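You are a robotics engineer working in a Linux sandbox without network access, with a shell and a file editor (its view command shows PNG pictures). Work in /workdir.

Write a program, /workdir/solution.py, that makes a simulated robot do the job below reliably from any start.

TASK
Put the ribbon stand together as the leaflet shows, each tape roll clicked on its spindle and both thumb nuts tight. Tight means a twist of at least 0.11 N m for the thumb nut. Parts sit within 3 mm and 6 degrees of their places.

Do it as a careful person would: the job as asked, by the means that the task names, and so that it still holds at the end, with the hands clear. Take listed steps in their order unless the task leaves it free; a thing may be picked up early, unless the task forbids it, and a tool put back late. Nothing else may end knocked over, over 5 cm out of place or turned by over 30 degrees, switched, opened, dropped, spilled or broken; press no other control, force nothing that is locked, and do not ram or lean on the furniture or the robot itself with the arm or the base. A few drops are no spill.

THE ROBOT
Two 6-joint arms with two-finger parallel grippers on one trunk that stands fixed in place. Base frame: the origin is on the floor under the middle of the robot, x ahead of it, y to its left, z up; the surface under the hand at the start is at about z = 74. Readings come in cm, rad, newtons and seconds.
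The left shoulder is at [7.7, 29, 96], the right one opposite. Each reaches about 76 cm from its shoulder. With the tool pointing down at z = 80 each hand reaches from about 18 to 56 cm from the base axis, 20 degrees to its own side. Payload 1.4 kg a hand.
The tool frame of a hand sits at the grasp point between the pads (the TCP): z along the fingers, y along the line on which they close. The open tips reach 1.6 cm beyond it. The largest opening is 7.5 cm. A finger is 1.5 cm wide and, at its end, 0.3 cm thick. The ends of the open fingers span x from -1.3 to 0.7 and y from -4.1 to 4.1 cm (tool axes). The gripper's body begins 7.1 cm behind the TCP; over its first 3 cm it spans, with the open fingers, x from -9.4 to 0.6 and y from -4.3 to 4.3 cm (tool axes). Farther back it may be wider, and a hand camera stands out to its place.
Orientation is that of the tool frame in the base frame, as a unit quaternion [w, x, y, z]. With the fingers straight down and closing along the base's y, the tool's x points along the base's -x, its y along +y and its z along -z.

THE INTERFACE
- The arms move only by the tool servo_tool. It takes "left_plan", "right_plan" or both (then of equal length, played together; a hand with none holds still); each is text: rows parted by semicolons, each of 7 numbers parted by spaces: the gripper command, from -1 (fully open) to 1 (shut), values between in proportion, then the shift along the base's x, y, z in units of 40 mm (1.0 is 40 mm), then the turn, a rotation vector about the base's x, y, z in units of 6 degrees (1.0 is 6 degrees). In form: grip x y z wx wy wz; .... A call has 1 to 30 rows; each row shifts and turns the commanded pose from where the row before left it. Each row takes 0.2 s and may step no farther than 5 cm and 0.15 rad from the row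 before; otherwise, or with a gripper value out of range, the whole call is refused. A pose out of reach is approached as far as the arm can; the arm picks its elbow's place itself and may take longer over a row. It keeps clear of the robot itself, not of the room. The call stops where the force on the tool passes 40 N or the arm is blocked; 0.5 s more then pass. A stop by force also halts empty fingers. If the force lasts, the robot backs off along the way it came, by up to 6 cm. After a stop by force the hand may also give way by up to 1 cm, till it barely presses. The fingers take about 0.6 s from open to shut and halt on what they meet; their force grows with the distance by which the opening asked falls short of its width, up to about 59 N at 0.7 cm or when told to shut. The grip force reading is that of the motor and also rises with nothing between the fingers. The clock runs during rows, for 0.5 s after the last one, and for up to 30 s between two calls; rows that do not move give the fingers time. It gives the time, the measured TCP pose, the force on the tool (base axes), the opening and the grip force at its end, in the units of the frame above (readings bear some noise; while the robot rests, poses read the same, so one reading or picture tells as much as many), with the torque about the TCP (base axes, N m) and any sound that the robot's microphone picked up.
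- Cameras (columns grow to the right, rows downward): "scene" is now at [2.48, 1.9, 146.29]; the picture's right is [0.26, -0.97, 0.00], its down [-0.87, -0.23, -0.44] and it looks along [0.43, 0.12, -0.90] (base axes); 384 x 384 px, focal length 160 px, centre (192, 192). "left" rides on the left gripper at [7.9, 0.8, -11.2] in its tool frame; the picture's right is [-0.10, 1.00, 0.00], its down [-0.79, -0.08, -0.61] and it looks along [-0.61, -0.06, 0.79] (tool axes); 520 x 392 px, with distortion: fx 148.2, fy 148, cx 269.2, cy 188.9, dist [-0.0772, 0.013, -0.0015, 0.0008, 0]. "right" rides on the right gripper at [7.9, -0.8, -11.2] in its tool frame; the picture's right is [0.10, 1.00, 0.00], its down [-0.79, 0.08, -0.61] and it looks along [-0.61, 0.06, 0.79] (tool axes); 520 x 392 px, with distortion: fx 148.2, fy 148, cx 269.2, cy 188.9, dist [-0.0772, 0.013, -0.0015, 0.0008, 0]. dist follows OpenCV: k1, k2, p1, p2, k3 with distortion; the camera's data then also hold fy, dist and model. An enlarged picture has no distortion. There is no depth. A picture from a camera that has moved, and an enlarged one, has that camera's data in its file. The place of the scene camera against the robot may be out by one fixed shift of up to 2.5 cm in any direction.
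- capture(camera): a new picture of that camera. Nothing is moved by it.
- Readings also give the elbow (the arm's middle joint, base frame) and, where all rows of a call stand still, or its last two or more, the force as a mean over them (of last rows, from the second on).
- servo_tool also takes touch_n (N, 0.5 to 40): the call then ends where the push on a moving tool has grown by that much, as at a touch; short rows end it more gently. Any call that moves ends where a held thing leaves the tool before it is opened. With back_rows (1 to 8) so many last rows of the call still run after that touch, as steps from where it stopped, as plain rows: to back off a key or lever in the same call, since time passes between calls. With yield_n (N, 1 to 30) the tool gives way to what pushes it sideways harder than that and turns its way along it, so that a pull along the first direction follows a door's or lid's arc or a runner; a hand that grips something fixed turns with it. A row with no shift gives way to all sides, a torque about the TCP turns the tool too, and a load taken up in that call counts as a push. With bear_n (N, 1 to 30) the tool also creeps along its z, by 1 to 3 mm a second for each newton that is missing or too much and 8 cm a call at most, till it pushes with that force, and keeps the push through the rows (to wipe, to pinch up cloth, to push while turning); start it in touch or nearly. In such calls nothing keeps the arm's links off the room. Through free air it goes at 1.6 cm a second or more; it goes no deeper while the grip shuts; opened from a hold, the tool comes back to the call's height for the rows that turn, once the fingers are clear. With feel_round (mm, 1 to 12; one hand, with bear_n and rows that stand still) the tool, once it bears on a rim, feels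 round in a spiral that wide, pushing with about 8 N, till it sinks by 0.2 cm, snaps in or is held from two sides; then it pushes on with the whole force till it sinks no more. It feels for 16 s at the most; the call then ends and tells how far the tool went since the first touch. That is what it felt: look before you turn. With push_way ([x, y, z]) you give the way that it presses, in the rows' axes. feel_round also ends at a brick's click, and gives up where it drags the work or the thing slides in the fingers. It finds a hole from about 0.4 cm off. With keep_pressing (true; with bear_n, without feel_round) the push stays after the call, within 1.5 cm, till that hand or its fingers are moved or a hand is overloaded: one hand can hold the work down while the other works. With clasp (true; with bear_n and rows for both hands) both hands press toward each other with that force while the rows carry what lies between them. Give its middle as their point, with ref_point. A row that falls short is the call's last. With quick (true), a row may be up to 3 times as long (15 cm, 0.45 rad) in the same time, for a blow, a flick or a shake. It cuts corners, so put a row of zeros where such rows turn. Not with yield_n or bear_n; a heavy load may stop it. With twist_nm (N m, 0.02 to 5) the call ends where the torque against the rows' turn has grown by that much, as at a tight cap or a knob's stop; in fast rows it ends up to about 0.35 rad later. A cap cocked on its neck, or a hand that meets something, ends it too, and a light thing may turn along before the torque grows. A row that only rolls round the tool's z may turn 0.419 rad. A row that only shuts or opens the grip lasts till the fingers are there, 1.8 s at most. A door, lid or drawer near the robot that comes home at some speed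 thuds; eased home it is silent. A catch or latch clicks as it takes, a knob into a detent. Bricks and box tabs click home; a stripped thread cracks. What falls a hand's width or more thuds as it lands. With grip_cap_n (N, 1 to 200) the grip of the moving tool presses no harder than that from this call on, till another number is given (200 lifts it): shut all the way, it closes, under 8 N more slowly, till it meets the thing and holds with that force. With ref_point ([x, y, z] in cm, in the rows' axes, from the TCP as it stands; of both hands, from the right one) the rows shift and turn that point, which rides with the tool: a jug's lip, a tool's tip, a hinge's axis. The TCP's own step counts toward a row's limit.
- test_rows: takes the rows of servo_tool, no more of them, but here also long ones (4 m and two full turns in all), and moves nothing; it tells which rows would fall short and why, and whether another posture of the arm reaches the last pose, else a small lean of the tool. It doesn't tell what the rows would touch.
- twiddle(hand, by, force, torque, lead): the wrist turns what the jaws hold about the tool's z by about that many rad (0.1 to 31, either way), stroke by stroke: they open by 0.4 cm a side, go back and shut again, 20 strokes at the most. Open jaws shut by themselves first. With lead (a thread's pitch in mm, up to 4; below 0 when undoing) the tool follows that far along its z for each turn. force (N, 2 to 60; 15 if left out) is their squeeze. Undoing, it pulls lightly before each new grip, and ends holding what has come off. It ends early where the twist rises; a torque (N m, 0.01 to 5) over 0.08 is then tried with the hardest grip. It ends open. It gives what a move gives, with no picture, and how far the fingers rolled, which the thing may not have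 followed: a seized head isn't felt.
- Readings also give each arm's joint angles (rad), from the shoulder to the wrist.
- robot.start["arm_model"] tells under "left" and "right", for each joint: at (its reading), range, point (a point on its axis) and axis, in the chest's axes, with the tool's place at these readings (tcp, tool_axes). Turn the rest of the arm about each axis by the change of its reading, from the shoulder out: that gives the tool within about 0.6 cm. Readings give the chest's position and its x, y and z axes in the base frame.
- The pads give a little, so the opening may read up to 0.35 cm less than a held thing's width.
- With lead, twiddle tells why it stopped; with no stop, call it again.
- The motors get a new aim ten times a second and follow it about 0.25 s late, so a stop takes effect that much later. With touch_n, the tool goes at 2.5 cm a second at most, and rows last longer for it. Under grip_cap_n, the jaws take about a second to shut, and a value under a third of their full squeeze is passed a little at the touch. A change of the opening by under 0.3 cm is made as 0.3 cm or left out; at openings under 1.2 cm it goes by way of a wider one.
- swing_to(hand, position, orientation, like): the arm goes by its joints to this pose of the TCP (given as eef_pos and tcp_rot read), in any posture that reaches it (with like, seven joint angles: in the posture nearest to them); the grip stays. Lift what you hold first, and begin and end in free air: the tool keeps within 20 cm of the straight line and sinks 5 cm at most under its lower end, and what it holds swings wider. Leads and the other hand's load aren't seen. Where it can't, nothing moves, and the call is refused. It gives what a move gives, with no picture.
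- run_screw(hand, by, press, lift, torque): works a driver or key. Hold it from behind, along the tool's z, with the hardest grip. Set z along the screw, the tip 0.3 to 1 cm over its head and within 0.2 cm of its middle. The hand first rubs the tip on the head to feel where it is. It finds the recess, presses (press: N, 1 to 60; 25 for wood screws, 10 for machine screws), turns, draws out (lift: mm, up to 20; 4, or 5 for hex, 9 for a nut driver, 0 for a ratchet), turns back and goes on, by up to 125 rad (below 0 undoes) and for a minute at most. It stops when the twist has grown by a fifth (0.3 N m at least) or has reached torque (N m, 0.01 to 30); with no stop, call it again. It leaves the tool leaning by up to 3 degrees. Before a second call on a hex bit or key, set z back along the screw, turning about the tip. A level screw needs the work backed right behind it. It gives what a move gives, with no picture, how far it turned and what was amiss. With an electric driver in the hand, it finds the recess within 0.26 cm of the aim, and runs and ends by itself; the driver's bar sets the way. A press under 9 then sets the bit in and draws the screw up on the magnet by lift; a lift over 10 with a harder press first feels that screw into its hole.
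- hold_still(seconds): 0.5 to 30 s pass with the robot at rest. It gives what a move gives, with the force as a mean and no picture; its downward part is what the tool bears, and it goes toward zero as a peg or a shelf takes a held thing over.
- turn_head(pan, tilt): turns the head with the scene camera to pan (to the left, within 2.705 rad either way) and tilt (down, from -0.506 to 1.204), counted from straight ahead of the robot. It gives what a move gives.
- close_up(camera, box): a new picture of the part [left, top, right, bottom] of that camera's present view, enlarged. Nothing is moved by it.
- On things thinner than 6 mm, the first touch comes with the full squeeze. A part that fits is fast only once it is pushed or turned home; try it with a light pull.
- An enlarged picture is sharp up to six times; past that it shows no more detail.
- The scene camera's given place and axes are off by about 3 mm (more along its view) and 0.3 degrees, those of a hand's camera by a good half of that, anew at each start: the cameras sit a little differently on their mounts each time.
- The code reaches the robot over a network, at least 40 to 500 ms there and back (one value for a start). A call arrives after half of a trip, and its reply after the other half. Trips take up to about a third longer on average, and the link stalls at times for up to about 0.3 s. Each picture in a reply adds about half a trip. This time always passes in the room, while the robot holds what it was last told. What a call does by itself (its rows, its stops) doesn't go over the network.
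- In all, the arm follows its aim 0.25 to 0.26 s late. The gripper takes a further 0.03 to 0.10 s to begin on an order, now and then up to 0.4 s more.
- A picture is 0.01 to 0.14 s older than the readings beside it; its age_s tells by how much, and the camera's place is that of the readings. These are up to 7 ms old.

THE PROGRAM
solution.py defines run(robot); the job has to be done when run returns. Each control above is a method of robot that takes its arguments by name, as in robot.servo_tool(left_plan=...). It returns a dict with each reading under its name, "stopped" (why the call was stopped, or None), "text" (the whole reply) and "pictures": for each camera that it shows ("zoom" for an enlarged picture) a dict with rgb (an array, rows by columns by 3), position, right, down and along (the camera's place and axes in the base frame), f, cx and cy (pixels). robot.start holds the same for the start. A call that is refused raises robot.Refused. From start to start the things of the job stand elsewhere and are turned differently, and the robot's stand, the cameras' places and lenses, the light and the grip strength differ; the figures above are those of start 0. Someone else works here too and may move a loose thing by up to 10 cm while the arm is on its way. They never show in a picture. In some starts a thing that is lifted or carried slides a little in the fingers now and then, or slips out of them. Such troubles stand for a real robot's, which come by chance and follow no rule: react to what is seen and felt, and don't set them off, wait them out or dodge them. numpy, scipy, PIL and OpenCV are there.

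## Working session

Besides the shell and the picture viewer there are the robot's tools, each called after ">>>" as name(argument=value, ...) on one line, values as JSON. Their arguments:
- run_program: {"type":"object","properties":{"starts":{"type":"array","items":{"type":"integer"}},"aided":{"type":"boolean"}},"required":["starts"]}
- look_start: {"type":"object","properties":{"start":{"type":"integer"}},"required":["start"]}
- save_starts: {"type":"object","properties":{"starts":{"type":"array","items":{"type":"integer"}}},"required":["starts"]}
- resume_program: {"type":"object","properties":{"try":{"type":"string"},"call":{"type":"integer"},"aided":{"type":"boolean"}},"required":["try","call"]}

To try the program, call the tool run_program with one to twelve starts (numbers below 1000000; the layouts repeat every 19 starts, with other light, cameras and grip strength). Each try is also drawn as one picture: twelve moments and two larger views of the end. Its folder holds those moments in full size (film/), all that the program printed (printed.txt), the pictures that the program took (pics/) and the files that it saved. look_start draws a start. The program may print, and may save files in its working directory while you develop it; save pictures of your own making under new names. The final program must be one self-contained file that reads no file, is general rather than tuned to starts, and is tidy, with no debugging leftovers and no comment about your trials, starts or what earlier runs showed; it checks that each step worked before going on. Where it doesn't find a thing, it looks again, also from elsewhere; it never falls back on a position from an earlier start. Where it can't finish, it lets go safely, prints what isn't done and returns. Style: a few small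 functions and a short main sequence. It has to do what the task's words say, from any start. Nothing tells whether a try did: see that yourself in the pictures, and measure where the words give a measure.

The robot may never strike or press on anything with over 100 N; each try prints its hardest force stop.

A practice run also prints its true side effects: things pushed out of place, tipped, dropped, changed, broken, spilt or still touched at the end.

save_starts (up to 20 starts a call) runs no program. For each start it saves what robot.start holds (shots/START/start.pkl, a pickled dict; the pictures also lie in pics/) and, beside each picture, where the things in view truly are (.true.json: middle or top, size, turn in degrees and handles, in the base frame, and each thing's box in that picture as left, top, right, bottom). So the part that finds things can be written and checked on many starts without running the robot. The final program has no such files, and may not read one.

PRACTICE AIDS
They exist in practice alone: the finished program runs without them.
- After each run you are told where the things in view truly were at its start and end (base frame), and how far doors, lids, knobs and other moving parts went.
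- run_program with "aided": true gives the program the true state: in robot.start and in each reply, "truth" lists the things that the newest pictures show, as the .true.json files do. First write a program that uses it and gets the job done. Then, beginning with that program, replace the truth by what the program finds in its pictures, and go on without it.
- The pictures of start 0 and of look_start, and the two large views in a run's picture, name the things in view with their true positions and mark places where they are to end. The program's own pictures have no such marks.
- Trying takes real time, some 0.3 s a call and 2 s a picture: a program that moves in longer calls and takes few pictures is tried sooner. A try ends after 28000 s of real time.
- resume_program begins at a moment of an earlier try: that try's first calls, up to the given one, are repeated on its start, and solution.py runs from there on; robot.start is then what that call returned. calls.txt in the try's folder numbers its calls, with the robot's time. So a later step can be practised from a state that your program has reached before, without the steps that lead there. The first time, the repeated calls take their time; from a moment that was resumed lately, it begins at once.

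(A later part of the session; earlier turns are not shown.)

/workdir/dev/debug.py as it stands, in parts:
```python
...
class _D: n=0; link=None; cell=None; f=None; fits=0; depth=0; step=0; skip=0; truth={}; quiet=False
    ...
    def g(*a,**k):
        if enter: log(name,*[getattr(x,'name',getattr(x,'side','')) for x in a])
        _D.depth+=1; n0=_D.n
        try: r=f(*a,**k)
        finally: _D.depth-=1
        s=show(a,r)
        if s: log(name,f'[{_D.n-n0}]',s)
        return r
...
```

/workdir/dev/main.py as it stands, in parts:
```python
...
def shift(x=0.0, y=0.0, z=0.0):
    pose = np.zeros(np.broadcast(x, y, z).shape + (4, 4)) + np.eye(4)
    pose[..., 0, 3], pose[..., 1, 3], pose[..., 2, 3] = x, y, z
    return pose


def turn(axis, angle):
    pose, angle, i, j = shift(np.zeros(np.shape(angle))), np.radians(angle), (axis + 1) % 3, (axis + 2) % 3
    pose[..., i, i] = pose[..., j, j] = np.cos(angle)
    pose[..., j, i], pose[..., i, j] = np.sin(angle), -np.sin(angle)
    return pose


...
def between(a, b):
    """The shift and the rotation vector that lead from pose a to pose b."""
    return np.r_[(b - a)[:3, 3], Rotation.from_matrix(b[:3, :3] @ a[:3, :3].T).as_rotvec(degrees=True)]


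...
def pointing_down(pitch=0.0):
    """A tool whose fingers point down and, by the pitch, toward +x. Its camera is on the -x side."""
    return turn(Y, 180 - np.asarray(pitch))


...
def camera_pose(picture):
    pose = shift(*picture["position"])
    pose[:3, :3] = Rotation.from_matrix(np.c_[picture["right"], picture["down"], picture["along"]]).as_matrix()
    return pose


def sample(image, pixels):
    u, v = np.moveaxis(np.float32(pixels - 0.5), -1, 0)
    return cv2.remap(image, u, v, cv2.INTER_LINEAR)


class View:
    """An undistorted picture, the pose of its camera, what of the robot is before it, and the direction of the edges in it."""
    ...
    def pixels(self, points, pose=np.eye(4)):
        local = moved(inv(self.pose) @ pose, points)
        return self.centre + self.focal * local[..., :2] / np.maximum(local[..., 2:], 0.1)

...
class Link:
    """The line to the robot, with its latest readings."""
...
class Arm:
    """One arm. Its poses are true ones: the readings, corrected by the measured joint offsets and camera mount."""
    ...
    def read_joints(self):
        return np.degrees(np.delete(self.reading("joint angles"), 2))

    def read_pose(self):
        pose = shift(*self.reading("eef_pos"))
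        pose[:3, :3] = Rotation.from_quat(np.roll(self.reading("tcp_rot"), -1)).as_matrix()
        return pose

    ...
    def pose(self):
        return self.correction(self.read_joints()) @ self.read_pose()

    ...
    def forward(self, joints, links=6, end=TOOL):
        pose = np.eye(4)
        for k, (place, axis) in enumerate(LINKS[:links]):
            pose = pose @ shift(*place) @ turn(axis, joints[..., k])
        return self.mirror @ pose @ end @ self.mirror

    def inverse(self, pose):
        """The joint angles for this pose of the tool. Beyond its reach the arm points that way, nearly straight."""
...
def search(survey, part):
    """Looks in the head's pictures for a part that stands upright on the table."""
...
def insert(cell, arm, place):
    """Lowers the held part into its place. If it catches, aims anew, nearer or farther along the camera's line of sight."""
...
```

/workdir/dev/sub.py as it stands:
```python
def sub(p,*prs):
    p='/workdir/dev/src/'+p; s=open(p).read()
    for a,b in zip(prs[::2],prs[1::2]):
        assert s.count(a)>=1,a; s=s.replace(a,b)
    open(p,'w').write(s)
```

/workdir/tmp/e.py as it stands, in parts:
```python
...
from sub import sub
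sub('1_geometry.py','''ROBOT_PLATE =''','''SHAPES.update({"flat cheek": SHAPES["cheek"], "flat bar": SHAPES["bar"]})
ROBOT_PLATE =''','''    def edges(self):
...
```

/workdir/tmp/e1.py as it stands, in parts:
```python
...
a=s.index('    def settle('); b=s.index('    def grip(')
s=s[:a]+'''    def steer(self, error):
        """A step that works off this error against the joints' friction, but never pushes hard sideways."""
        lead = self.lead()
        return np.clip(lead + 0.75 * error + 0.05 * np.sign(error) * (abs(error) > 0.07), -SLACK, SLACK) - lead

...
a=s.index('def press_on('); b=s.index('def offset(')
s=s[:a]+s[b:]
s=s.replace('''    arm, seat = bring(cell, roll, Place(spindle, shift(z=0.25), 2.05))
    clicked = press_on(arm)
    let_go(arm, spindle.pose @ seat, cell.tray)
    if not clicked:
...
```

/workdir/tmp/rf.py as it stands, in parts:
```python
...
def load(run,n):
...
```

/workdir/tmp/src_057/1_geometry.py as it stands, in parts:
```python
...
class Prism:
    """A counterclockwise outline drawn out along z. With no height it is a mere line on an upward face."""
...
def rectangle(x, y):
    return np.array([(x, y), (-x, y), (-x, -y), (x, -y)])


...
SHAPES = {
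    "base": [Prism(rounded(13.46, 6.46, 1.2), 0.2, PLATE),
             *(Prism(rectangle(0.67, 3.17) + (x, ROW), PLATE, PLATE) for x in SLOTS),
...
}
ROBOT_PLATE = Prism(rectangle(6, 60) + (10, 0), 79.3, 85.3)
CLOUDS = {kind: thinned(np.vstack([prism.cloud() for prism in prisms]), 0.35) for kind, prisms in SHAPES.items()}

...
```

View /workdir/tmp/a.png

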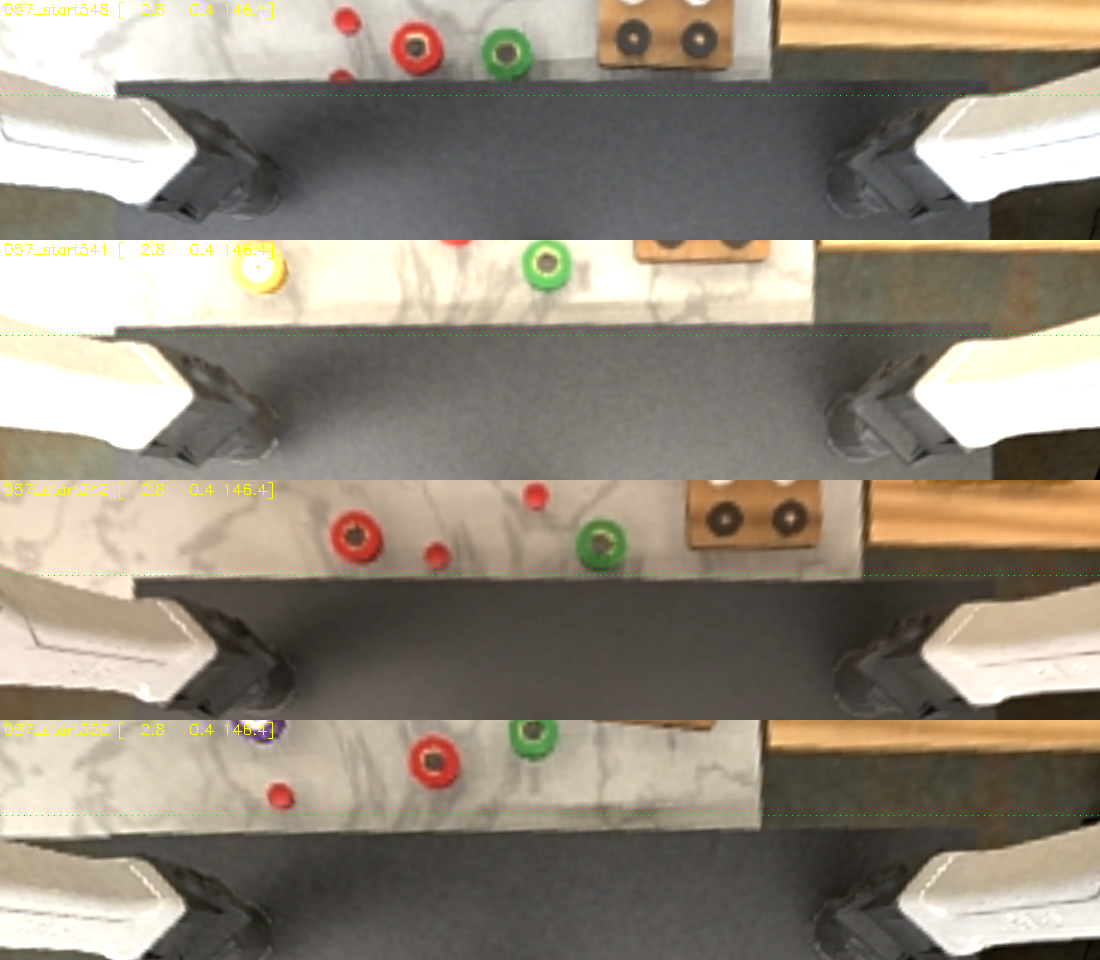

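```bash
cd /workdir && cat > tmp/t13.py <<'E'
import sys,json,glob,pickle; sys.path.insert(0,'/workdir/dev')
from main import *
np.set_printoptions(precision=2,suppress=True,linewidth=200)
rows=[]
for r in sorted(glob.glob('/workdir/runs/057*')+glob.glob('/workdir/runs/053*')):
    p=json.load(open(f'{r}/pics/005_scene.json')); p['rgb']=cv2.imread(f'{r}/pics/005_scene.png')
    f=sorted([g for g in glob.glob(r+'/st/[0-9]*.pkl')],key=lambda g:int(g.split('/')[-1][:-4]))[1]
    H=pickle.load(open(f,'rb'))['rest'][0]
    v=View(p,H@camera_pose(p)); out=[]
    for y0 in (-5,5,15,25,33):
        G=np.stack(np.meshgrid(np.arange(20,13,-.05),np.arange(y0-3,y0+3,.2),85.3,indexing='ij'),-1)[:,:,0]
        im=np.median(sample(v.rgb,v.pixels(G)).sum(2),1); g=-np.gradient(cv2.GaussianBlur(im[:,None],(0,0),3)[:,0]); out.append(20-.05*g.argmax())
    print(r[-12:],np.array(out),(H@camera_pose(p))[:3,3]-camera_pose(p)[:3,3])
E
python3 tmp/t13.py
```

```text
053_start529 [18.9  19.35 19.75 17.95 18.05] [ 0.05 -0.45  0.56]
053_start530 [18.6  17.75 17.25 17.3  13.25] [ 1.56 -0.64  0.36]
053_start531 [15.85 15.95 16.   16.15 16.15] [ 0.5  -0.94  0.12]
053_start532 [18.7  18.2  18.25 15.3  15.3 ] [0.68 0.45 0.15]
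053_start533 [17.75 17.7  17.7  17.65 17.6 ] [0.37 0.66 0.66]
053_start534 [19.7  19.7  19.45 19.25 19.  ] [-0.81 -0.36  1.23]
053_start535 [16.4  16.25 16.15 16.   15.95] [ 1.49 -0.39  0.32]Traceback (most recent call last):
  File "/workdir/tmp/t13.py", line 6, in <module>
    p=json.load(open(f'{r}/pics/005_scene.json')); p['rgb']=cv2.imread(f'{r}/pics/005_scene.png')
                ~~~~^^^^^^^^^^^^^^^^^^^^^^^^^^^^
FileNotFoundError: [Errno 2] No such file or directory: '/workdir/runs/053_start536/pics/005_scene.json'
```

```bash
cd /workdir && cat > tmp/t13.py <<'E'
import sys,json,glob,pickle; sys.path.insert(0,'/workdir/dev')
from main import *
np.set_printoptions(precision=2,suppress=True,linewidth=200)
rows=[]
for r in sys.argv[1:]:
    r='/workdir/runs/'+r
    j=sorted(glob.glob(r+'/pics/*_scene.json'))[1]
    p=json.load(open(j)); p['rgb']=cv2.imread(j[:-4]+'png')
    f=sorted([g for g in glob.glob(r+'/st/[0-9]*.pkl')],key=lambda g:int(g.split('/')[-1][:-4]))[1]
    H=pickle.load(open(f,'rb'))['rest'][0]
    v=View(p,H@camera_pose(p)); out=[]
    G=np.stack(np.meshgrid(np.arange(24,4,-.1),np.arange(55,-55,-.1),85.3,indexing='ij'),-1)[:,:,0]
    im=np.uint8(np.clip(sample(v.rgb,v.pixels(G))*1.5,0,255)); 
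    for x in (16.5,): im[int((24-x)*10),::6]=(0,255,0)
    cv2.putText(im,r[-12:]+' '+str(np.round(v.pose[:3,3],1)),(3,14),0,.5,(0,0,255),1); rows.append(im)
cv2.imwrite('/workdir/tmp/a.png',np.vstack(rows))
E
python3 tmp/t13.py 057_start548 053_start529 053_start532 053_start534 053_start535; grep -h "^.*calibrate \[" runs/057_start548/out.txt runs/053_start534/out.txt runs/053_start532/out.txt | cut -c1-700
```

```text
  38   61.4  calibrate [38] [(array([ 1.15,  0.37, -0.5 , -3.06,  1.31,  1.27]), array([ 0.07, -0.01, -0.  , -0.07,  0.15,  0.06])), (array([-1.4 ,  0.13,  0.29, -0.65,  0.4 ,  2.  ]), array([ 0.08, -0.06, -0.13, -0.2 ,  0.18,  0.12]))] head [-0.64  0.45  0.12 -0.   -0.   -1.35] base [40.22 13.13] -98.9 res [2.05 3.13 0.8  1.27 0.8  1.63 2.9  1.46 3.59 2.31]
  32   53.3  calibrate [32] [(array([-2.54,  0.28, -0.13,  3.06, -1.  ,  0.98]), array([ 0.  , -0.03, -0.21, -0.15,  0.04,  0.02])), (array([ 0.79, -0.08, -0.19, -1.22, -0.93,  0.86]), array([ 0.01, -0.01,  0.05, -0.05, -0.01,  0.  ]))] head [-0.8  -0.44  1.23  0.   -0.    1.79] base [53.15  6.4 ] -45.2 res [1.2  0.9  3.54 2.75 0.7  1.03 1.62 1.76 1.71 3.54]
  38   58.1  calibrate [38] [(array([-0.4 , -0.07,  1.21,  1.28, -0.3 , -0.12]), array([-0.09,  0.05,  0.05, -0.52,  0.01,  0.03])), (array([-0.17, -0.37,  1.25,  1.95,  1.25,  0.12]), array([-0.03, -0.03,  0.  , -0.02, -0.01,  0.  ]))] head [ 0.68  0.45  0.15  0.   -0.    0.01] base [42.56 14.99] 14.9 res [1.21 1.51 1.44 5.01 4.36 1.41 1.49 4.41 2.02 2.94]
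```

View /workdir/tmp/a.png

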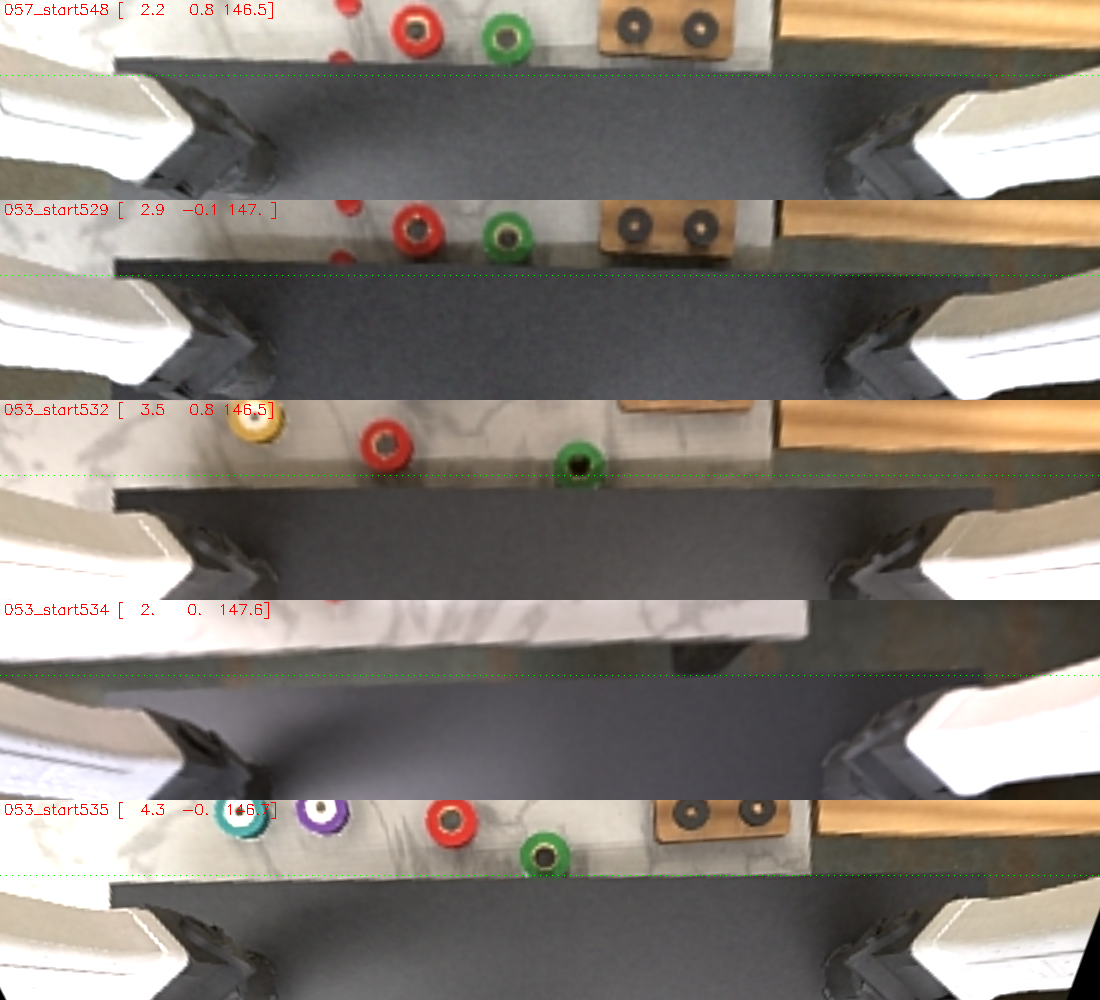

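```bash
cd /workdir && cat > tmp/t14.py <<'E'
import sys,json,glob,pickle; sys.path.insert(0,'/workdir/dev')
from main import *
np.set_printoptions(precision=2,suppress=True,linewidth=200)
rows=[]
for r in sys.argv[1:]:
    r='/workdir/runs/'+r
    j=sorted(glob.glob(r+'/pics/*_scene.json'))[1]
    p=json.load(open(j)); p['rgb']=cv2.imread(j[:-4]+'png')
    f=sorted([g for g in glob.glob(r+'/st/[0-9]*.pkl')],key=lambda g:int(g.split('/')[-1][:-4]))[1]
    H=pickle.load(open(f,'rb'))['rest'][0]
    v=View(p,camera_pose(p)); out=[]
    G=np.stack(np.meshgrid(np.arange(24,-14,-.1),np.arange(55,-55,-.1),85.3,indexing='ij'),-1)[:,:,0]
    im=np.uint8(np.clip(sample(v.rgb,v.pixels(G))*2,0,255)); 
    for x in (16.5,6): im[int((24-x)*10),::6]=(0,255,0)
    for y in (30,-30): im[::6,int((55-y)*10)]=(0,255,0)
    cv2.putText(im,r[-12:]+' '+str(np.round(v.pose[:3,3],1)),(3,14),0,.5,(0,0,255),1); rows.append(im)
cv2.imwrite('/workdir/tmp/a.png',np.vstack(rows))
E
python3 tmp/t14.py 057_start548 053_start532; python3 - <<'E'
import pickle,sys; sys.path.insert(0,'/workdir/dev')
from main import *
np.set_printoptions(precision=2,suppress=True,linewidth=200)
class R: pass
for k in range(19):
    r=R(); r.start=pickle.load(open(f'/workdir/shots/{k}/start.pkl','rb')); L=Link(r); a=Arm(L,'left')
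    print(k,between(a.forward(a.read_joints()),a.read_pose())[:3], r.start.get('chest position'), np.array(r.start['pictures']['scene']['position']))
E
```

```text
0 [-0.04 -0.   -0.01] [-0.02, 0.01, 96.01] [  2.48   1.9  146.29]
1 [ 0.01 -0.03  0.05] [-0.0, -0.01, 95.99] [  2.96   0.02 146.48]
2 [ 0.    0.06 -0.01] [-0.0, -0.01, 96.0] [  4.89   1.1  148.63]
3 [ 0.04 -0.05 -0.01] [-0.01, -0.01, 96.01] [  2.4    0.85 146.08]
4 [-0.    0.03  0.02] [-0.0, -0.01, 96.01] [  1.81   2.48 145.96]
5 [-0.01 -0.02 -0.03] [-0.01, -0.0, 96.0] [  3.34  -0.6  146.83]
6 [-0.01  0.01  0.02] [0.01, 0.0, 96.0] [  2.62  -0.   146.21]
7 [-0.02  0.01  0.02] [-0.01, 0.01, 95.99] [  3.97   1.56 147.58]
8 [-0.02  0.01 -0.04] [0.0, 0.0, 96.0] [  2.83   1.23 146.46]
9 [-0.01  0.03 -0.02] [-0.02, 0.01, 96.0] [  2.7    1.23 146.35]
10 [-0.02 -0.01 -0.03] [-0.01, -0.0, 96.0] [  3.35  -0.48 146.84]
11 [ 0.01  0.03 -0.  ] [-0.01, -0.02, 95.99] [  1.74   1.4  145.69]
12 [-0.01  0.02 -0.01] [0.0, 0.01, 96.01] [  2.67   1.64 146.39]
13 [-0.04 -0.   -0.05] [-0.01, -0.01, 96.02] [  2.71  -0.21 146.28]
14 [ 0.01  0.01 -0.  ] [0.01, 0.01, 96.0] [  1.79   1.17 145.69]
15 [-0.01  0.03  0.01] [0.0, -0.01, 95.99] [  3.14   0.7  146.67]
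16 [-0.01 -0.01 -0.02] [0.0, -0.02, 96.0] [  2.51   1.73 146.28]
17 [-0.01  0.01  0.02] [0.0, 0.01, 96.0] [  3.56   0.46 147.03]
18 [-0.   -0.01  0.03] [0.01, -0.0, 96.0] [  3.04   1.92 146.76]
```

View /workdir/tmp/a.png

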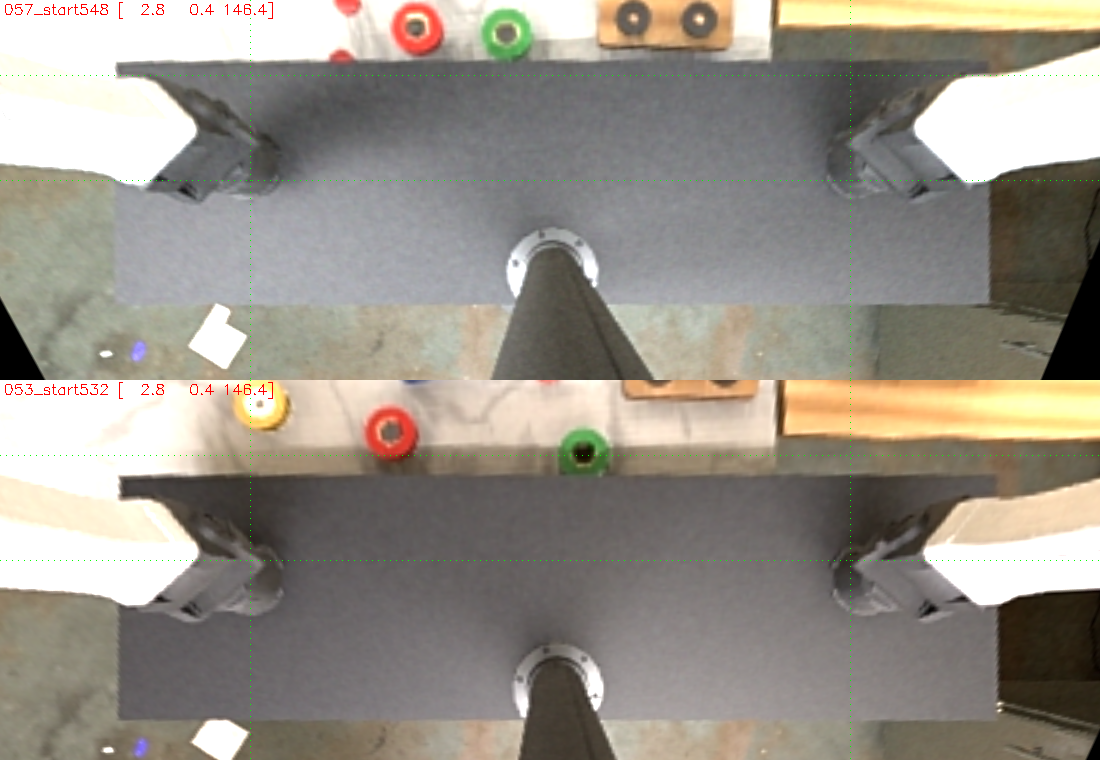

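```bash
cd /workdir && cat > tmp/t15.py <<'E'
import sys,json,glob,pickle; sys.path.insert(0,'/workdir/dev')
from main import *
np.set_printoptions(precision=2,suppress=True,linewidth=200)
rows=[]
for k in range(19):
    j=f'/workdir/shots/{k}/pics/000_scene.json'
    p=json.load(open(j)); p['rgb']=cv2.imread(j[:-4]+'png'); v=View(p,camera_pose(p))
    T=json.load(open(j[:-4]+'true.json'))
    if k==0: print(str(T)[:600])
    G=np.stack(np.meshgrid(np.arange(24,4,-.1),np.arange(25,-25,-.1),85.3,indexing='ij'),-1)[:,:,0]
    im=np.uint8(np.clip(sample(v.rgb,v.pixels(G))*2,0,255)); 
    for x in (16.5,): im[int((24-x)*10),::6]=(0,255,0)
    cv2.putText(im,str(k),(3,14),0,.5,(0,0,255),1); rows.append(im[:150,::2])
rows.append(rows[0]*0)
cv2.imwrite('/workdir/tmp/a.png',np.vstack([np.hstack(rows[i:i+4]) for i in range(0,20,4)]))
E
python3 tmp/t15.py; for r in runs/057* runs/053*; do echo $r $((${r##*start}%19)) $(grep -h "calibrate \[" $r/out.txt | sed 's/.*head/head/; s/res.*//'); done
```

```text
{'time_s': 0.0, 'things': [{'name': 'ribbon stand base', 'centre': [43.7, 15.2, 78.3], 'size': [27.0, 13.0, 8.6], 'yaw': 15.0, 'tilt': 0, 'foot_top_z': [74.0, 82.6], 'box': [177, 158, 204, 202]}, {'name': 'stand cheek', 'centre': [49.6, -10.5, 77.7], 'size': [1.0, 11.2, 6.3], 'yaw': -90.0, 'tilt': 0, 'foot_top_z': [74.6, 80.9], 'box': [239, 166, 246, 187]}, {'name': 'stand cheek', 'centre': [49.5, -14.7, 77.7], 'size': [1.0, 11.2, 6.3], 'yaw': -90.0, 'tilt': 0, 'foot_top_z': [74.6, 80.9], 'box': [247, 168, 252, 189]}, {'name': 'stand cheek', 'centre': [49.5, -18.9, 77.7], 'size': [1.0, 11.2, 6
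runs/057_start541 9 head [-0.77 0.12 0.02 0. -0. 0.26] base [45.98 6.35] -89.4
runs/057_start542 10 head [-0.81 1.92 0.5 0. -0. -1.47] base [50.8 0.42] -91.1
runs/057_start543 11 head [-0.14 -0.22 0.01 0. -0. -2.95] base [44.7 3.48] -94.1
runs/057_start544 12 head [ 0.06 0.57 0.23 -0. -0. -2.64] base [47.46 12.7 ] -93.9
runs/057_start545 13 head [ 0.66 1.21 1.12 -0. -0. 0.18] base [41.17 0.87] -90.0
runs/057_start546 14 head [ 0.38 0.17 0.67 -0. -0. 2.68] base [43.74 2.21] -83.8
runs/057_start547 15 head [ 1.41 -0.16 -0.14 -0. -0. -1.57] base [44.67 3. ] -89.6
runs/057_start548 16 head [-0.64 0.45 0.12 -0. -0. -1.35] base [40.22 13.13] -98.9
runs/057_start549 17 head [-0.92 0.41 0.11 0. -0. -0.73] base [51.11 0.57] -90.8
runs/057_start550 18 head [ 0.89 -0.9 0.91 0. -0. -0.71] base [47.72 11.15] 108.3
runs/057_start551 0 head [-0.17 -0.56 0.46 0. -0. 0.12] base [42.45 15.2 ] 15.0
runs/057_start552 1 head [-0.39 0.94 0.14 -0. -0. 0.59] base [40.64 -0.18] -91.9
runs/053_start529 16 head [ 0.04 -0.4 0.56 0. -0. -1.09] base [40.16 13.18] -98.8
runs/053_start530 17 head [ 1.56 -0.6 0.36 0. -0. -0.75] base [51.25 0.76] -90.5
runs/053_start531 18 head [ 0.5 -0.92 0.12 -0. -0. -0.41] base [47.63 10.91] 108.1
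runs/053_start532 0 head [ 0.68 0.45 0.15 0. -0. 0.01] base [42.56 14.99] 14.9
runs/053_start533 1 head [ 0.37 0.65 0.66 0. -0. 0.19] base [40.77 -0.34] -92.1
runs/053_start534 2 head [-0.8 -0.44 1.23 0. -0. 1.79] base [53.15 6.4 ] -45.2
runs/053_start535 3 head [ 1.5 -0.42 0.32 -0. -0. 0.69] base [40.35 6.52] -89.3
runs/053_start536 4 head [-0.49 -0.06 0.95 0. -0. 0.47] base [55.7 13.38] -90.8
runs/053_start537 5 head [-1.14 1.46 0.75 0. -0. -0.96] base [51.08 -4.74] -91.9
runs/053_start538 6 head [-1.61 -0.22 0.36 -0. -0. -0.9 ] base [40.67 0.27] -91.0
runs/053_start539 7 head [ 0.94 -1.34 0.62 0. -0. 1.71] base [46.89 1.38] -90.0
runs/053_start540 8 head [-1.26 0.75 0.74 -0. -0. 2.4 ] base [52.71 1.91] 4.6
```

View /workdir/tmp/a.png

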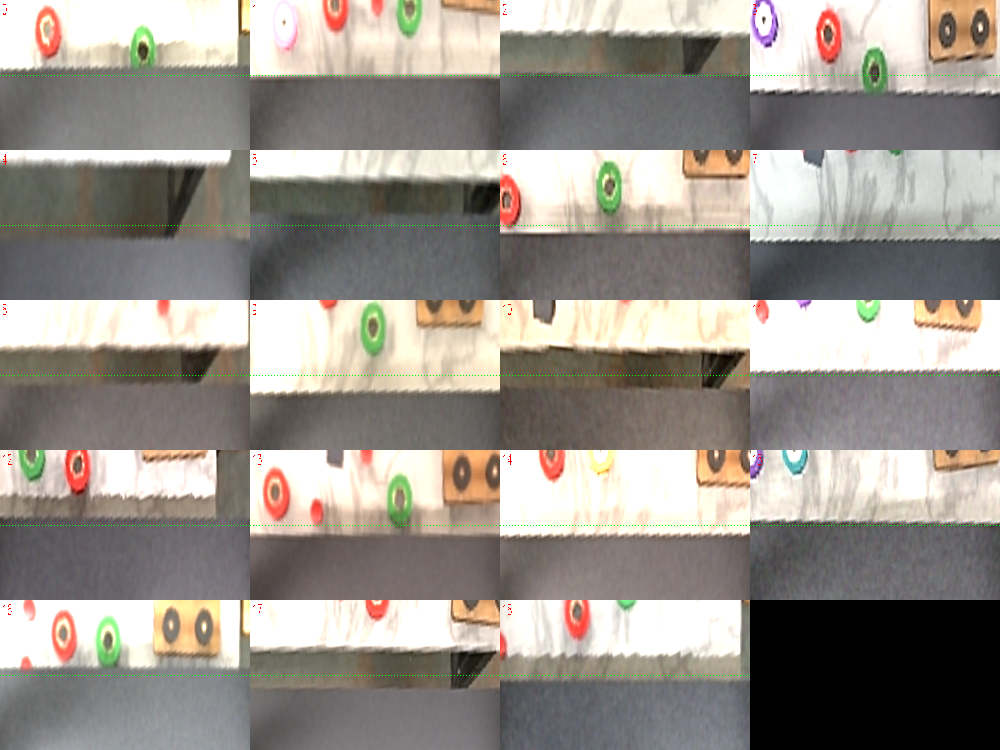

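>>> save_starts(starts=[532,548,529,551])

```text
shots/532: start.pkl, pics/000_scene.true.json, pics/000_right.true.json, pics/000_left.true.json
shots/548: start.pkl, pics/000_scene.true.json, pics/000_right.true.json, pics/000_left.true.json
shots/529: start.pkl, pics/000_scene.true.json, pics/000_right.true.json, pics/000_left.true.json
shots/551: start.pkl, pics/000_scene.true.json, pics/000_right.true.json, pics/000_left.true.json
```

```bash
cd /workdir && for k in 0 532 551 16 548 529; do python3 -c "
import json;T=json.load(open('shots/$k/pics/000_scene.true.json'))['things'];print($k,[(t['name'][-8:],t['centre'],t['yaw']) for t in T if 'base' in t['name'] or 'nut' in t['name'] or 'tray' in t['name']])"; done
```

```text
0 [('and base', [43.7, 15.2, 78.3], 15.0), ('humb nut', [30.8, 0.9, 74.9], -21.0)]
532 [('and base', [43.7, 15.2, 78.3], 15.0), ('humb nut', [30.8, 0.9, 74.9], -21.0)]
551 [('and base', [43.7, 15.2, 78.3], 15.0), ('humb nut', [30.8, 0.9, 74.9], -21.0)]
16 [('and base', [38.9, 13.8, 78.3], -98.0), ('humb nut', [25.7, 23.7, 74.9], -64.0)]
548 [('and base', [38.9, 13.8, 78.3], -98.0), ('humb nut', [25.7, 23.7, 74.9], -64.0)]
529 [('and base', [38.9, 13.8, 78.3], -98.0), ('humb nut', [25.7, 23.7, 74.9], -64.0)]
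```

```bash
cd /workdir && python3 - <<'E'
import glob,re,json,numpy as np,collections
np.set_printoptions(precision=2,suppress=True,linewidth=200)
D=collections.defaultdict(list)
for r in sorted(glob.glob('/workdir/runs/0[3-5]*')):
    try: t=open(r+'/out.txt').read()
    except: continue
    m=re.search(r'calibrate \[\d+\].*head \[(.*?)\] base \[(.*?)\] (\S+)',t)
    if not m: continue
    k=int(r.split('start')[1])%19
    T=[x for x in json.load(open(f'/workdir/shots/{k}/pics/000_scene.true.json'))['things'] if x['name'].endswith('base')][0]
    b=np.array(m[2].split(),float); D[k].append(np.r_[b-T['centre'][:2],float(m[3])-T['yaw']])
for k in sorted(D): print(k,len(D[k]),np.mean(D[k],0),np.std(D[k],0))
E
```

```text
0 6 [-1.14 -0.16 -0.12] [0.09 0.11 0.13]
1 8 [1.03 0.33 0.09] [0.11 0.11 0.19]
2 7 [-0.49  1.55  1.91] [0.04 0.07 0.06]
3 7 [-0.14  0.46  0.47] [0.03 0.09 0.15]
4 7 [0.15 0.61 0.17] [0.12 0.15 0.17]
5 6 [-0.54 -0.79 -1.02] [0.15 0.23 0.27]
6 9 [-0.03 -0.63 -0.9 ] [0.12 0.07 0.11]
7 5 [1.01 1.3  1.96] [0.07 0.16 0.14]
8 4 [0.03 1.54 2.27] [0.21 0.36 0.4 ]
9 7 [0.51 0.46 0.54] [0.16 0.21 0.25]
10 5 [ 0.24 -0.75 -1.14] [0.08 0.28 0.15]
11 8 [ 0.38 -1.43 -2.99] [0.08 0.1  0.14]
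12 4 [ 0.95 -1.81 -2.98] [0.08 0.16 0.19]
13 6 [ 0.64 -0.18 -0.27] [0.15 0.17 0.3 ]
14 4 [-0.69  1.65  2.07] [0.18 0.15 0.11]
15 3 [-0.01 -0.96 -1.53] [0.05 0.05 0.05]
16 9 [ 1.2  -0.61 -0.71] [0.12 0.06 0.16]
17 3 [ 0.69 -0.39 -0.63] [0.06 0.11 0.12]
18 4 [-0.04 -0.58 -0.95] [0.2  0.09 0.18]
```

```bash
cd /workdir && python3 - <<'E'
import glob,re,json,pickle,numpy as np,collections,sys
sys.path.insert(0,'/workdir/dev'); from main import *
np.set_printoptions(precision=2,suppress=True,linewidth=200)
D=collections.defaultdict(dict)
for r in sorted(glob.glob('/workdir/runs/0[3-5]*')):
    fs=sorted(glob.glob(r+'/st/[0-9]*.pkl'),key=lambda g:int(g.split('/')[-1][:-4]))
    if len(fs)<2: continue
    s=pickle.load(open(fs[1],'rb')); n=int(r.split('start')[1])
    D[n%19][n]=np.r_[s['arms'][0][0],s['arms'][1][0]]
for k in (0,16,11,12,6):
    for n,v in D[k].items(): print(k,n,v[:6],v[6:])
E
```

```text
0 114 [-0.41 -0.37  0.96  1.67 -0.4   0.45] [0.14 0.21 0.08 3.02 1.55 0.02]
0 304 [-0.55 -0.78  1.49  1.41 -0.26  0.34] [0.17 0.14 0.35 2.77 1.39 0.23]
0 494 [-0.26 -0.03  1.03  1.39 -0.3  -0.02] [-0.23 -0.2   1.27  1.95  1.36  0.18]
0 513 [-0.41 -0.05  1.05  1.33 -0.31  0.24] [-0.24 -0.13  0.84  2.28  1.34  0.18]
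0 532 [-0.4  -0.07  1.21  1.28 -0.3  -0.12] [-0.17 -0.37  1.25  1.95  1.25  0.12]
0 551 [-0.41 -0.19  1.18  1.42 -0.32  0.29] [0.04 0.1  0.57 2.41 1.38 0.24]
16 130 [ 1.2   0.2  -0.54 -2.61  1.4   1.74] [-1.05 -0.03  0.25 -0.41  0.31  2.25]
16 206 [ 1.08  0.12 -0.4  -2.9   1.26  1.53] [-1.33  0.02  0.11 -0.34  0.23  1.98]
16 415 [ 1.06  0.09 -0.16 -2.98  1.22  1.36] [-1.14  0.05 -0.13 -0.07  0.32  2.1 ]
16 16 [ 0.91  0.1  -0.41 -3.01  1.16  1.27] [-1.21  0.31  0.51 -1.    0.46  1.92]
16 510 [ 0.94 -0.01 -0.35 -2.89  1.14  1.44] [-1.23  0.2   0.05 -0.37  0.38  1.92]
16 529 [ 1.06  0.19 -0.27 -3.15  1.2   1.65] [-1.35  0.22  0.22 -0.58  0.37  2.05]
16 548 [ 1.15  0.37 -0.5  -3.06  1.31  1.27] [-1.4   0.13  0.29 -0.65  0.4   2.  ]
11 201 [ 3.92 -0.12 -0.85 -3.05  3.14 -2.91] [-1.86 -0.34  0.88  1.78  2.19  0.46]
11 410 [ 3.43 -0.17 -0.14 -3.79  2.79 -3.32] [-1.71 -0.13  0.53  1.85  2.4   0.96]
11 11 [ 3.47 -0.39 -0.23 -3.25  3.01 -3.22] [-1.72 -0.05  0.42  2.23  2.45  0.51]
11 505 [ 3.42  0.27 -0.37 -3.58  2.96 -3.33] [-1.65 -0.3   0.34  2.29  2.44  0.41]
11 524 [ 3.81  0.18 -0.56 -3.4   3.07 -3.35] [-1.54 -0.18  0.38  2.39  2.49  0.99]
11 543 [ 3.68  0.16 -0.47 -3.66  2.91 -3.45] [-1.99  0.08  0.15  2.44  2.37  0.66]
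12 202 [ 1.85  0.45 -0.97 -2.75 -0.5   0.19] [-2.84  0.32  0.76  1.89  0.21 -0.01]
12 411 [ 2.25  0.23 -0.88 -2.79 -0.59  0.4 ] [-2.68 -0.26  1.1   2.23  0.31  0.34]
12 525 [ 1.88 -0.26 -0.32 -3.12 -0.77 -0.02] [-2.64  0.16  0.68  2.24  0.07  0.08]
12 544 [ 1.74 -0.16 -0.16 -3.43 -0.78  0.24] [-2.43 -0.04  1.06  2.22  0.26  0.36]
6 6 [ 1.29 -0.35  0.61 -1.49  0.35 -0.29] [-0.44  0.25  0.51  1.01  1.83 -1.55]
6 405 [ 0.83  0.47 -0.08 -0.94  0.04 -0.44] [-0.35 -0.09  0.31  1.44  2.   -1.25]
6 500 [ 0.97  0.29 -0.6  -0.53  0.16 -0.28] [-0.23  0.19  0.4   0.9   2.29 -1.88]
6 519 [ 1.01  0.54 -0.67 -0.5   0.15 -0.22] [-0.37  0.35  0.12  1.09  2.18 -1.61]
6 538 [ 0.96  0.21 -0.39 -0.77  0.11 -0.75] [-0.59  0.4   0.1   1.19  2.29 -1.89]
```

```bash
cd /workdir && cat > tmp/t16.py <<'E'
import glob,re,json,pickle,numpy as np,collections,sys
sys.path.insert(0,'/workdir/dev'); from main import *
np.set_printoptions(precision=2,suppress=True,linewidth=200)
class R: pass
r0=R(); r0.start=pickle.load(open(f'/workdir/shots/0/start.pkl','rb')); L=Link(r0); A=[Arm(L,s) for s in('left','right')]
seen=set(); E=[]
for r in sorted(glob.glob('/workdir/runs/05[37]*')):
    fs=sorted(glob.glob(r+'/st/[0-9]*.pkl'),key=lambda g:int(g.split('/')[-1][:-4]))
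    s=pickle.load(open(fs[1],'rb')); k=int(r.split('start')[1])%19
    T=[x for x in json.load(open(f'/workdir/shots/{k}/pics/000_scene.true.json'))['things'] if x['name'].endswith('base')][0]
    G=s['parts'][0][1]@inv(shift(*T['centre'][:2],74)@turn(Z,T['yaw']))
    out=[];tru=[]
    for a,v,y in zip(A,s['arms'],(20,-20)):
        a.offsets=v[0]; P=shift(21,y,78)@pointing_down(10); q=a.inverse(P)
        out.append((P-a.forward(q-a.offsets))[:3,3]); tru.append((G@[16.4,y,85,1])[0]-16.4)
    E.append(np.array(out)[:,0]-tru)
    print(k,'true dx',np.array(tru),'pred',out[0],out[1],'err',E[-1])
print(np.std(E),np.mean(E))
E
python3 tmp/t16.py
```

```text
16 true dx [1.34 0.81] pred [ 1.28 -0.85 -0.05] [ 0.3  -0.28 -0.13] err [-0.06 -0.51]
17 true dx [0.93 0.56] pred [ 0.39 -0.4  -0.05] [ 0.5  -0.01  0.07] err [-0.54 -0.06]
18 true dx [-0.14 -0.75] pred [-0.27 -0.39 -0.06] [-0.72 -1.07 -0.22] err [-0.12  0.03]
0 true dx [-1.13 -1.17] pred [-1.22  0.81 -0.32] [-1.21 -1.22 -0.28] err [-0.09 -0.04]
1 true dx [1.32 1.22] pred [ 0.58 -0.41  0.01] [0.94 0.7  0.05] err [-0.74 -0.28]
2 true dx [-0.91  0.35] pred [-0.79  1.06 -0.06] [0.32 0.86 0.07] err [ 0.12 -0.03]
3 true dx [-0.31  0.15] pred [-0.15  0.74 -0.21] [ 0.06  0.23 -0.02] err [ 0.15 -0.1 ]
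4 true dx [0.06 0.24] pred [ 0.03  0.62 -0.06] [ 0.59  0.2  -0.04] err [-0.03  0.36]
5 true dx [-0.36 -0.96] pred [-0.49  0.08 -0.09] [-1.08 -1.28 -0.24] err [-0.13 -0.12]
6 true dx [ 0.5  -0.19] pred [ 0.34 -0.45  0.04] [-0.14 -1.24 -0.2 ] err [-0.16  0.05]
7 true dx [0.42 1.8 ] pred [ 0.23  0.67 -0.06] [ 1.57  1.11 -0.06] err [-0.19 -0.23]
8 true dx [-0.95  0.86] pred [-1.3   1.28 -0.33] [0.57 0.92 0.04] err [-0.35 -0.28]
9 true dx [0.34 0.74] pred [0.58 0.35 0.01] [ 0.67  0.32 -0.11] err [ 0.24 -0.07]
10 true dx [ 0.69 -0.11] pred [ 0.5  -0.39  0.03] [-0.06 -0.79 -0.08] err [-0.19  0.05]
11 true dx [ 1.25 -0.92] pred [ 1.42 -0.84 -0.05] [-0.25 -1.69 -0.13] err [0.17 0.67]
12 true dx [ 1.28 -0.73] pred [ 1.01 -1.48  0.03] [-0.98 -1.63 -0.31] err [-0.26 -0.25]
13 true dx [0.68 0.66] pred [ 0.86 -0.15 -0.03] [ 0.76 -0.19 -0.02] err [0.18 0.1 ]
14 true dx [-1.37  0.16] pred [-1.76  2.25 -0.5 ] [ 0.16  0.45 -0.03] err [-0.38 -0.  ]
15 true dx [ 0.52 -0.57] pred [ 0.47 -0.43  0.01] [-0.78 -1.45 -0.26] err [-0.05 -0.21]
16 true dx [1.43 0.77] pred [ 1.36 -0.86 -0.04] [ 0.32 -0.3  -0.12] err [-0.07 -0.45]
17 true dx [0.88 0.31] pred [ 0.13 -0.45 -0.17] [ 0.21 -0.26 -0.08] err [-0.76 -0.1 ]
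18 true dx [-0.08 -0.53] pred [-0.32 -0.23 -0.12] [-0.73 -0.99 -0.22] err [-0.24 -0.2 ]
0 true dx [-1.25 -1.25] pred [-1.21  0.77 -0.28] [-1.08 -1.09 -0.23] err [0.04 0.18]
1 true dx [1.12 1.16] pred [ 0.42 -0.28 -0.05] [0.85 0.75 0.01] err [-0.7  -0.31]
0.26844069144694405 -0.12439885956149437
```

```bash
cd /workdir && cat dev/sub.py; cat tmp/t11.py; python3 - <<'E'
import sys; sys.path.insert(0,'/workdir/dev')
from sub import sub
sub('1_geometry.py','''ROBOT_PLATE = Prism(rectangle(6, 60) + (10, 0), 79.3, 85.3)
''','''''','''    "base": [Prism(rounded''','''    "plate": [Prism(rectangle(6, 60) + (10.5, 0), 79.3, 85.3)],
    "base": [Prism(rounded''')
E
git -C /workdir status 2>/dev/null | head -3; grep -n "ROBOT_PLATE\|PLATE_POINTS\|\.fixed" dev/src/*.py dev/debug.py | cut -c1-200
```

```text
def sub(p,*prs):
    p='/workdir/dev/src/'+p; s=open(p).read()
    for a,b in zip(prs[::2],prs[1::2]):
        assert s.count(a)>=1,a; s=s.replace(a,b)
    open(p,'w').write(s)
"""route ratings for every step of saved runs (compare planner versions)"""
from t6 import *
from multiprocessing import Pool
def one(run):
    S={pickle.load(open(f'/workdir/runs/{run}/st/{n}.pkl','rb'))['step']:n for n in states(run)}; out=[]
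    for k in range(14):
        if 4+k not in S: break
        cell=cellfrom(run,S[4+k]); places=leaflet(cell); part=list(places)[k]; pl=places[part]
        try:
            if part.kind=='roll':
                sp=cell.spindles[cell.rolls.index(part)]; route(cell,part,sp.pose@shift(z=.25),2.05); a='%.2f'%cell.note[2]
                part.kind='reel'; part.pose=sp.pose@shift(z=.25); part.ride_on(cell.tray); sp.ride_on(None)
                out.append(a+'/'+plan(cell,part,pl).replace('(0','').replace(')',''))
            else:
                arm,g,spot=route(cell,part,pl.host.pose@pl.pose,pl.entry); out.append('%.2f%s'%(cell.note[2],'' if spot is None else '*'))
        except Failed as e: out.append('FAIL')
    return run[-3:]+' '+' '.join(out).replace('0.','.')
runs=[os.path.basename(d) for p in sys.argv[1:] for d in sorted(glob.glob(f'/workdir/runs/{p}*'))]
with Pool(4) as P: print('\n'.join(P.map(one,runs)))
dev/src/2_vision.py:19:        self.rgb, self.pose, self.blinds = np.float32(picture["rgb"]), pose, [(ROBOT_PLATE, shift(0.5)), *fingers]
dev/src/5_plan.py:93:    guard = norm((as_read[..., ::2] - PLATE_POINTS[-1, ::2]).clip(0), axis=-1) - balls[4:, 3] - 0.8
dev/src/6_cell.py:5:PLATE_POINTS = np.mgrid[4:16.1:1.0, -60:60:0.7, 79.3:85.4:1.0].reshape(3, -1).T
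dev/src/6_cell.py:15:        self.head_error, self.fixed, self.table = np.eye(4), PLATE_POINTS, None
dev/src/6_cell.py:49:        return cKDTree(np.vstack([self.fixed, *self.clouds(but), *givers]))
dev/src/6_cell.py:109:    cell.fixed = np.vstack([PLATE_POINTS, survey.strangers()])
dev/src/6_cell.py:139:        cell.table, cell.fixed = survey.table_top(), np.vstack([PLATE_POINTS, survey.strangers()])
dev/debug.py:95:    _pk.dump(dict(n=_D.n,step=_D.step,arms=[(a.offsets,a.mount,a.opening,a.command) for a in c.arms],rest=(c.head_error,c.fixed,c.table),
dev/debug.py:98:    s=_pk.load(open(path,'rb')); _D.skip=s['step']; _D.n=s['n']; c.head_error,c.fixed,c.table=s['rest']; N={p.name:p for p in _parts(c)}
```

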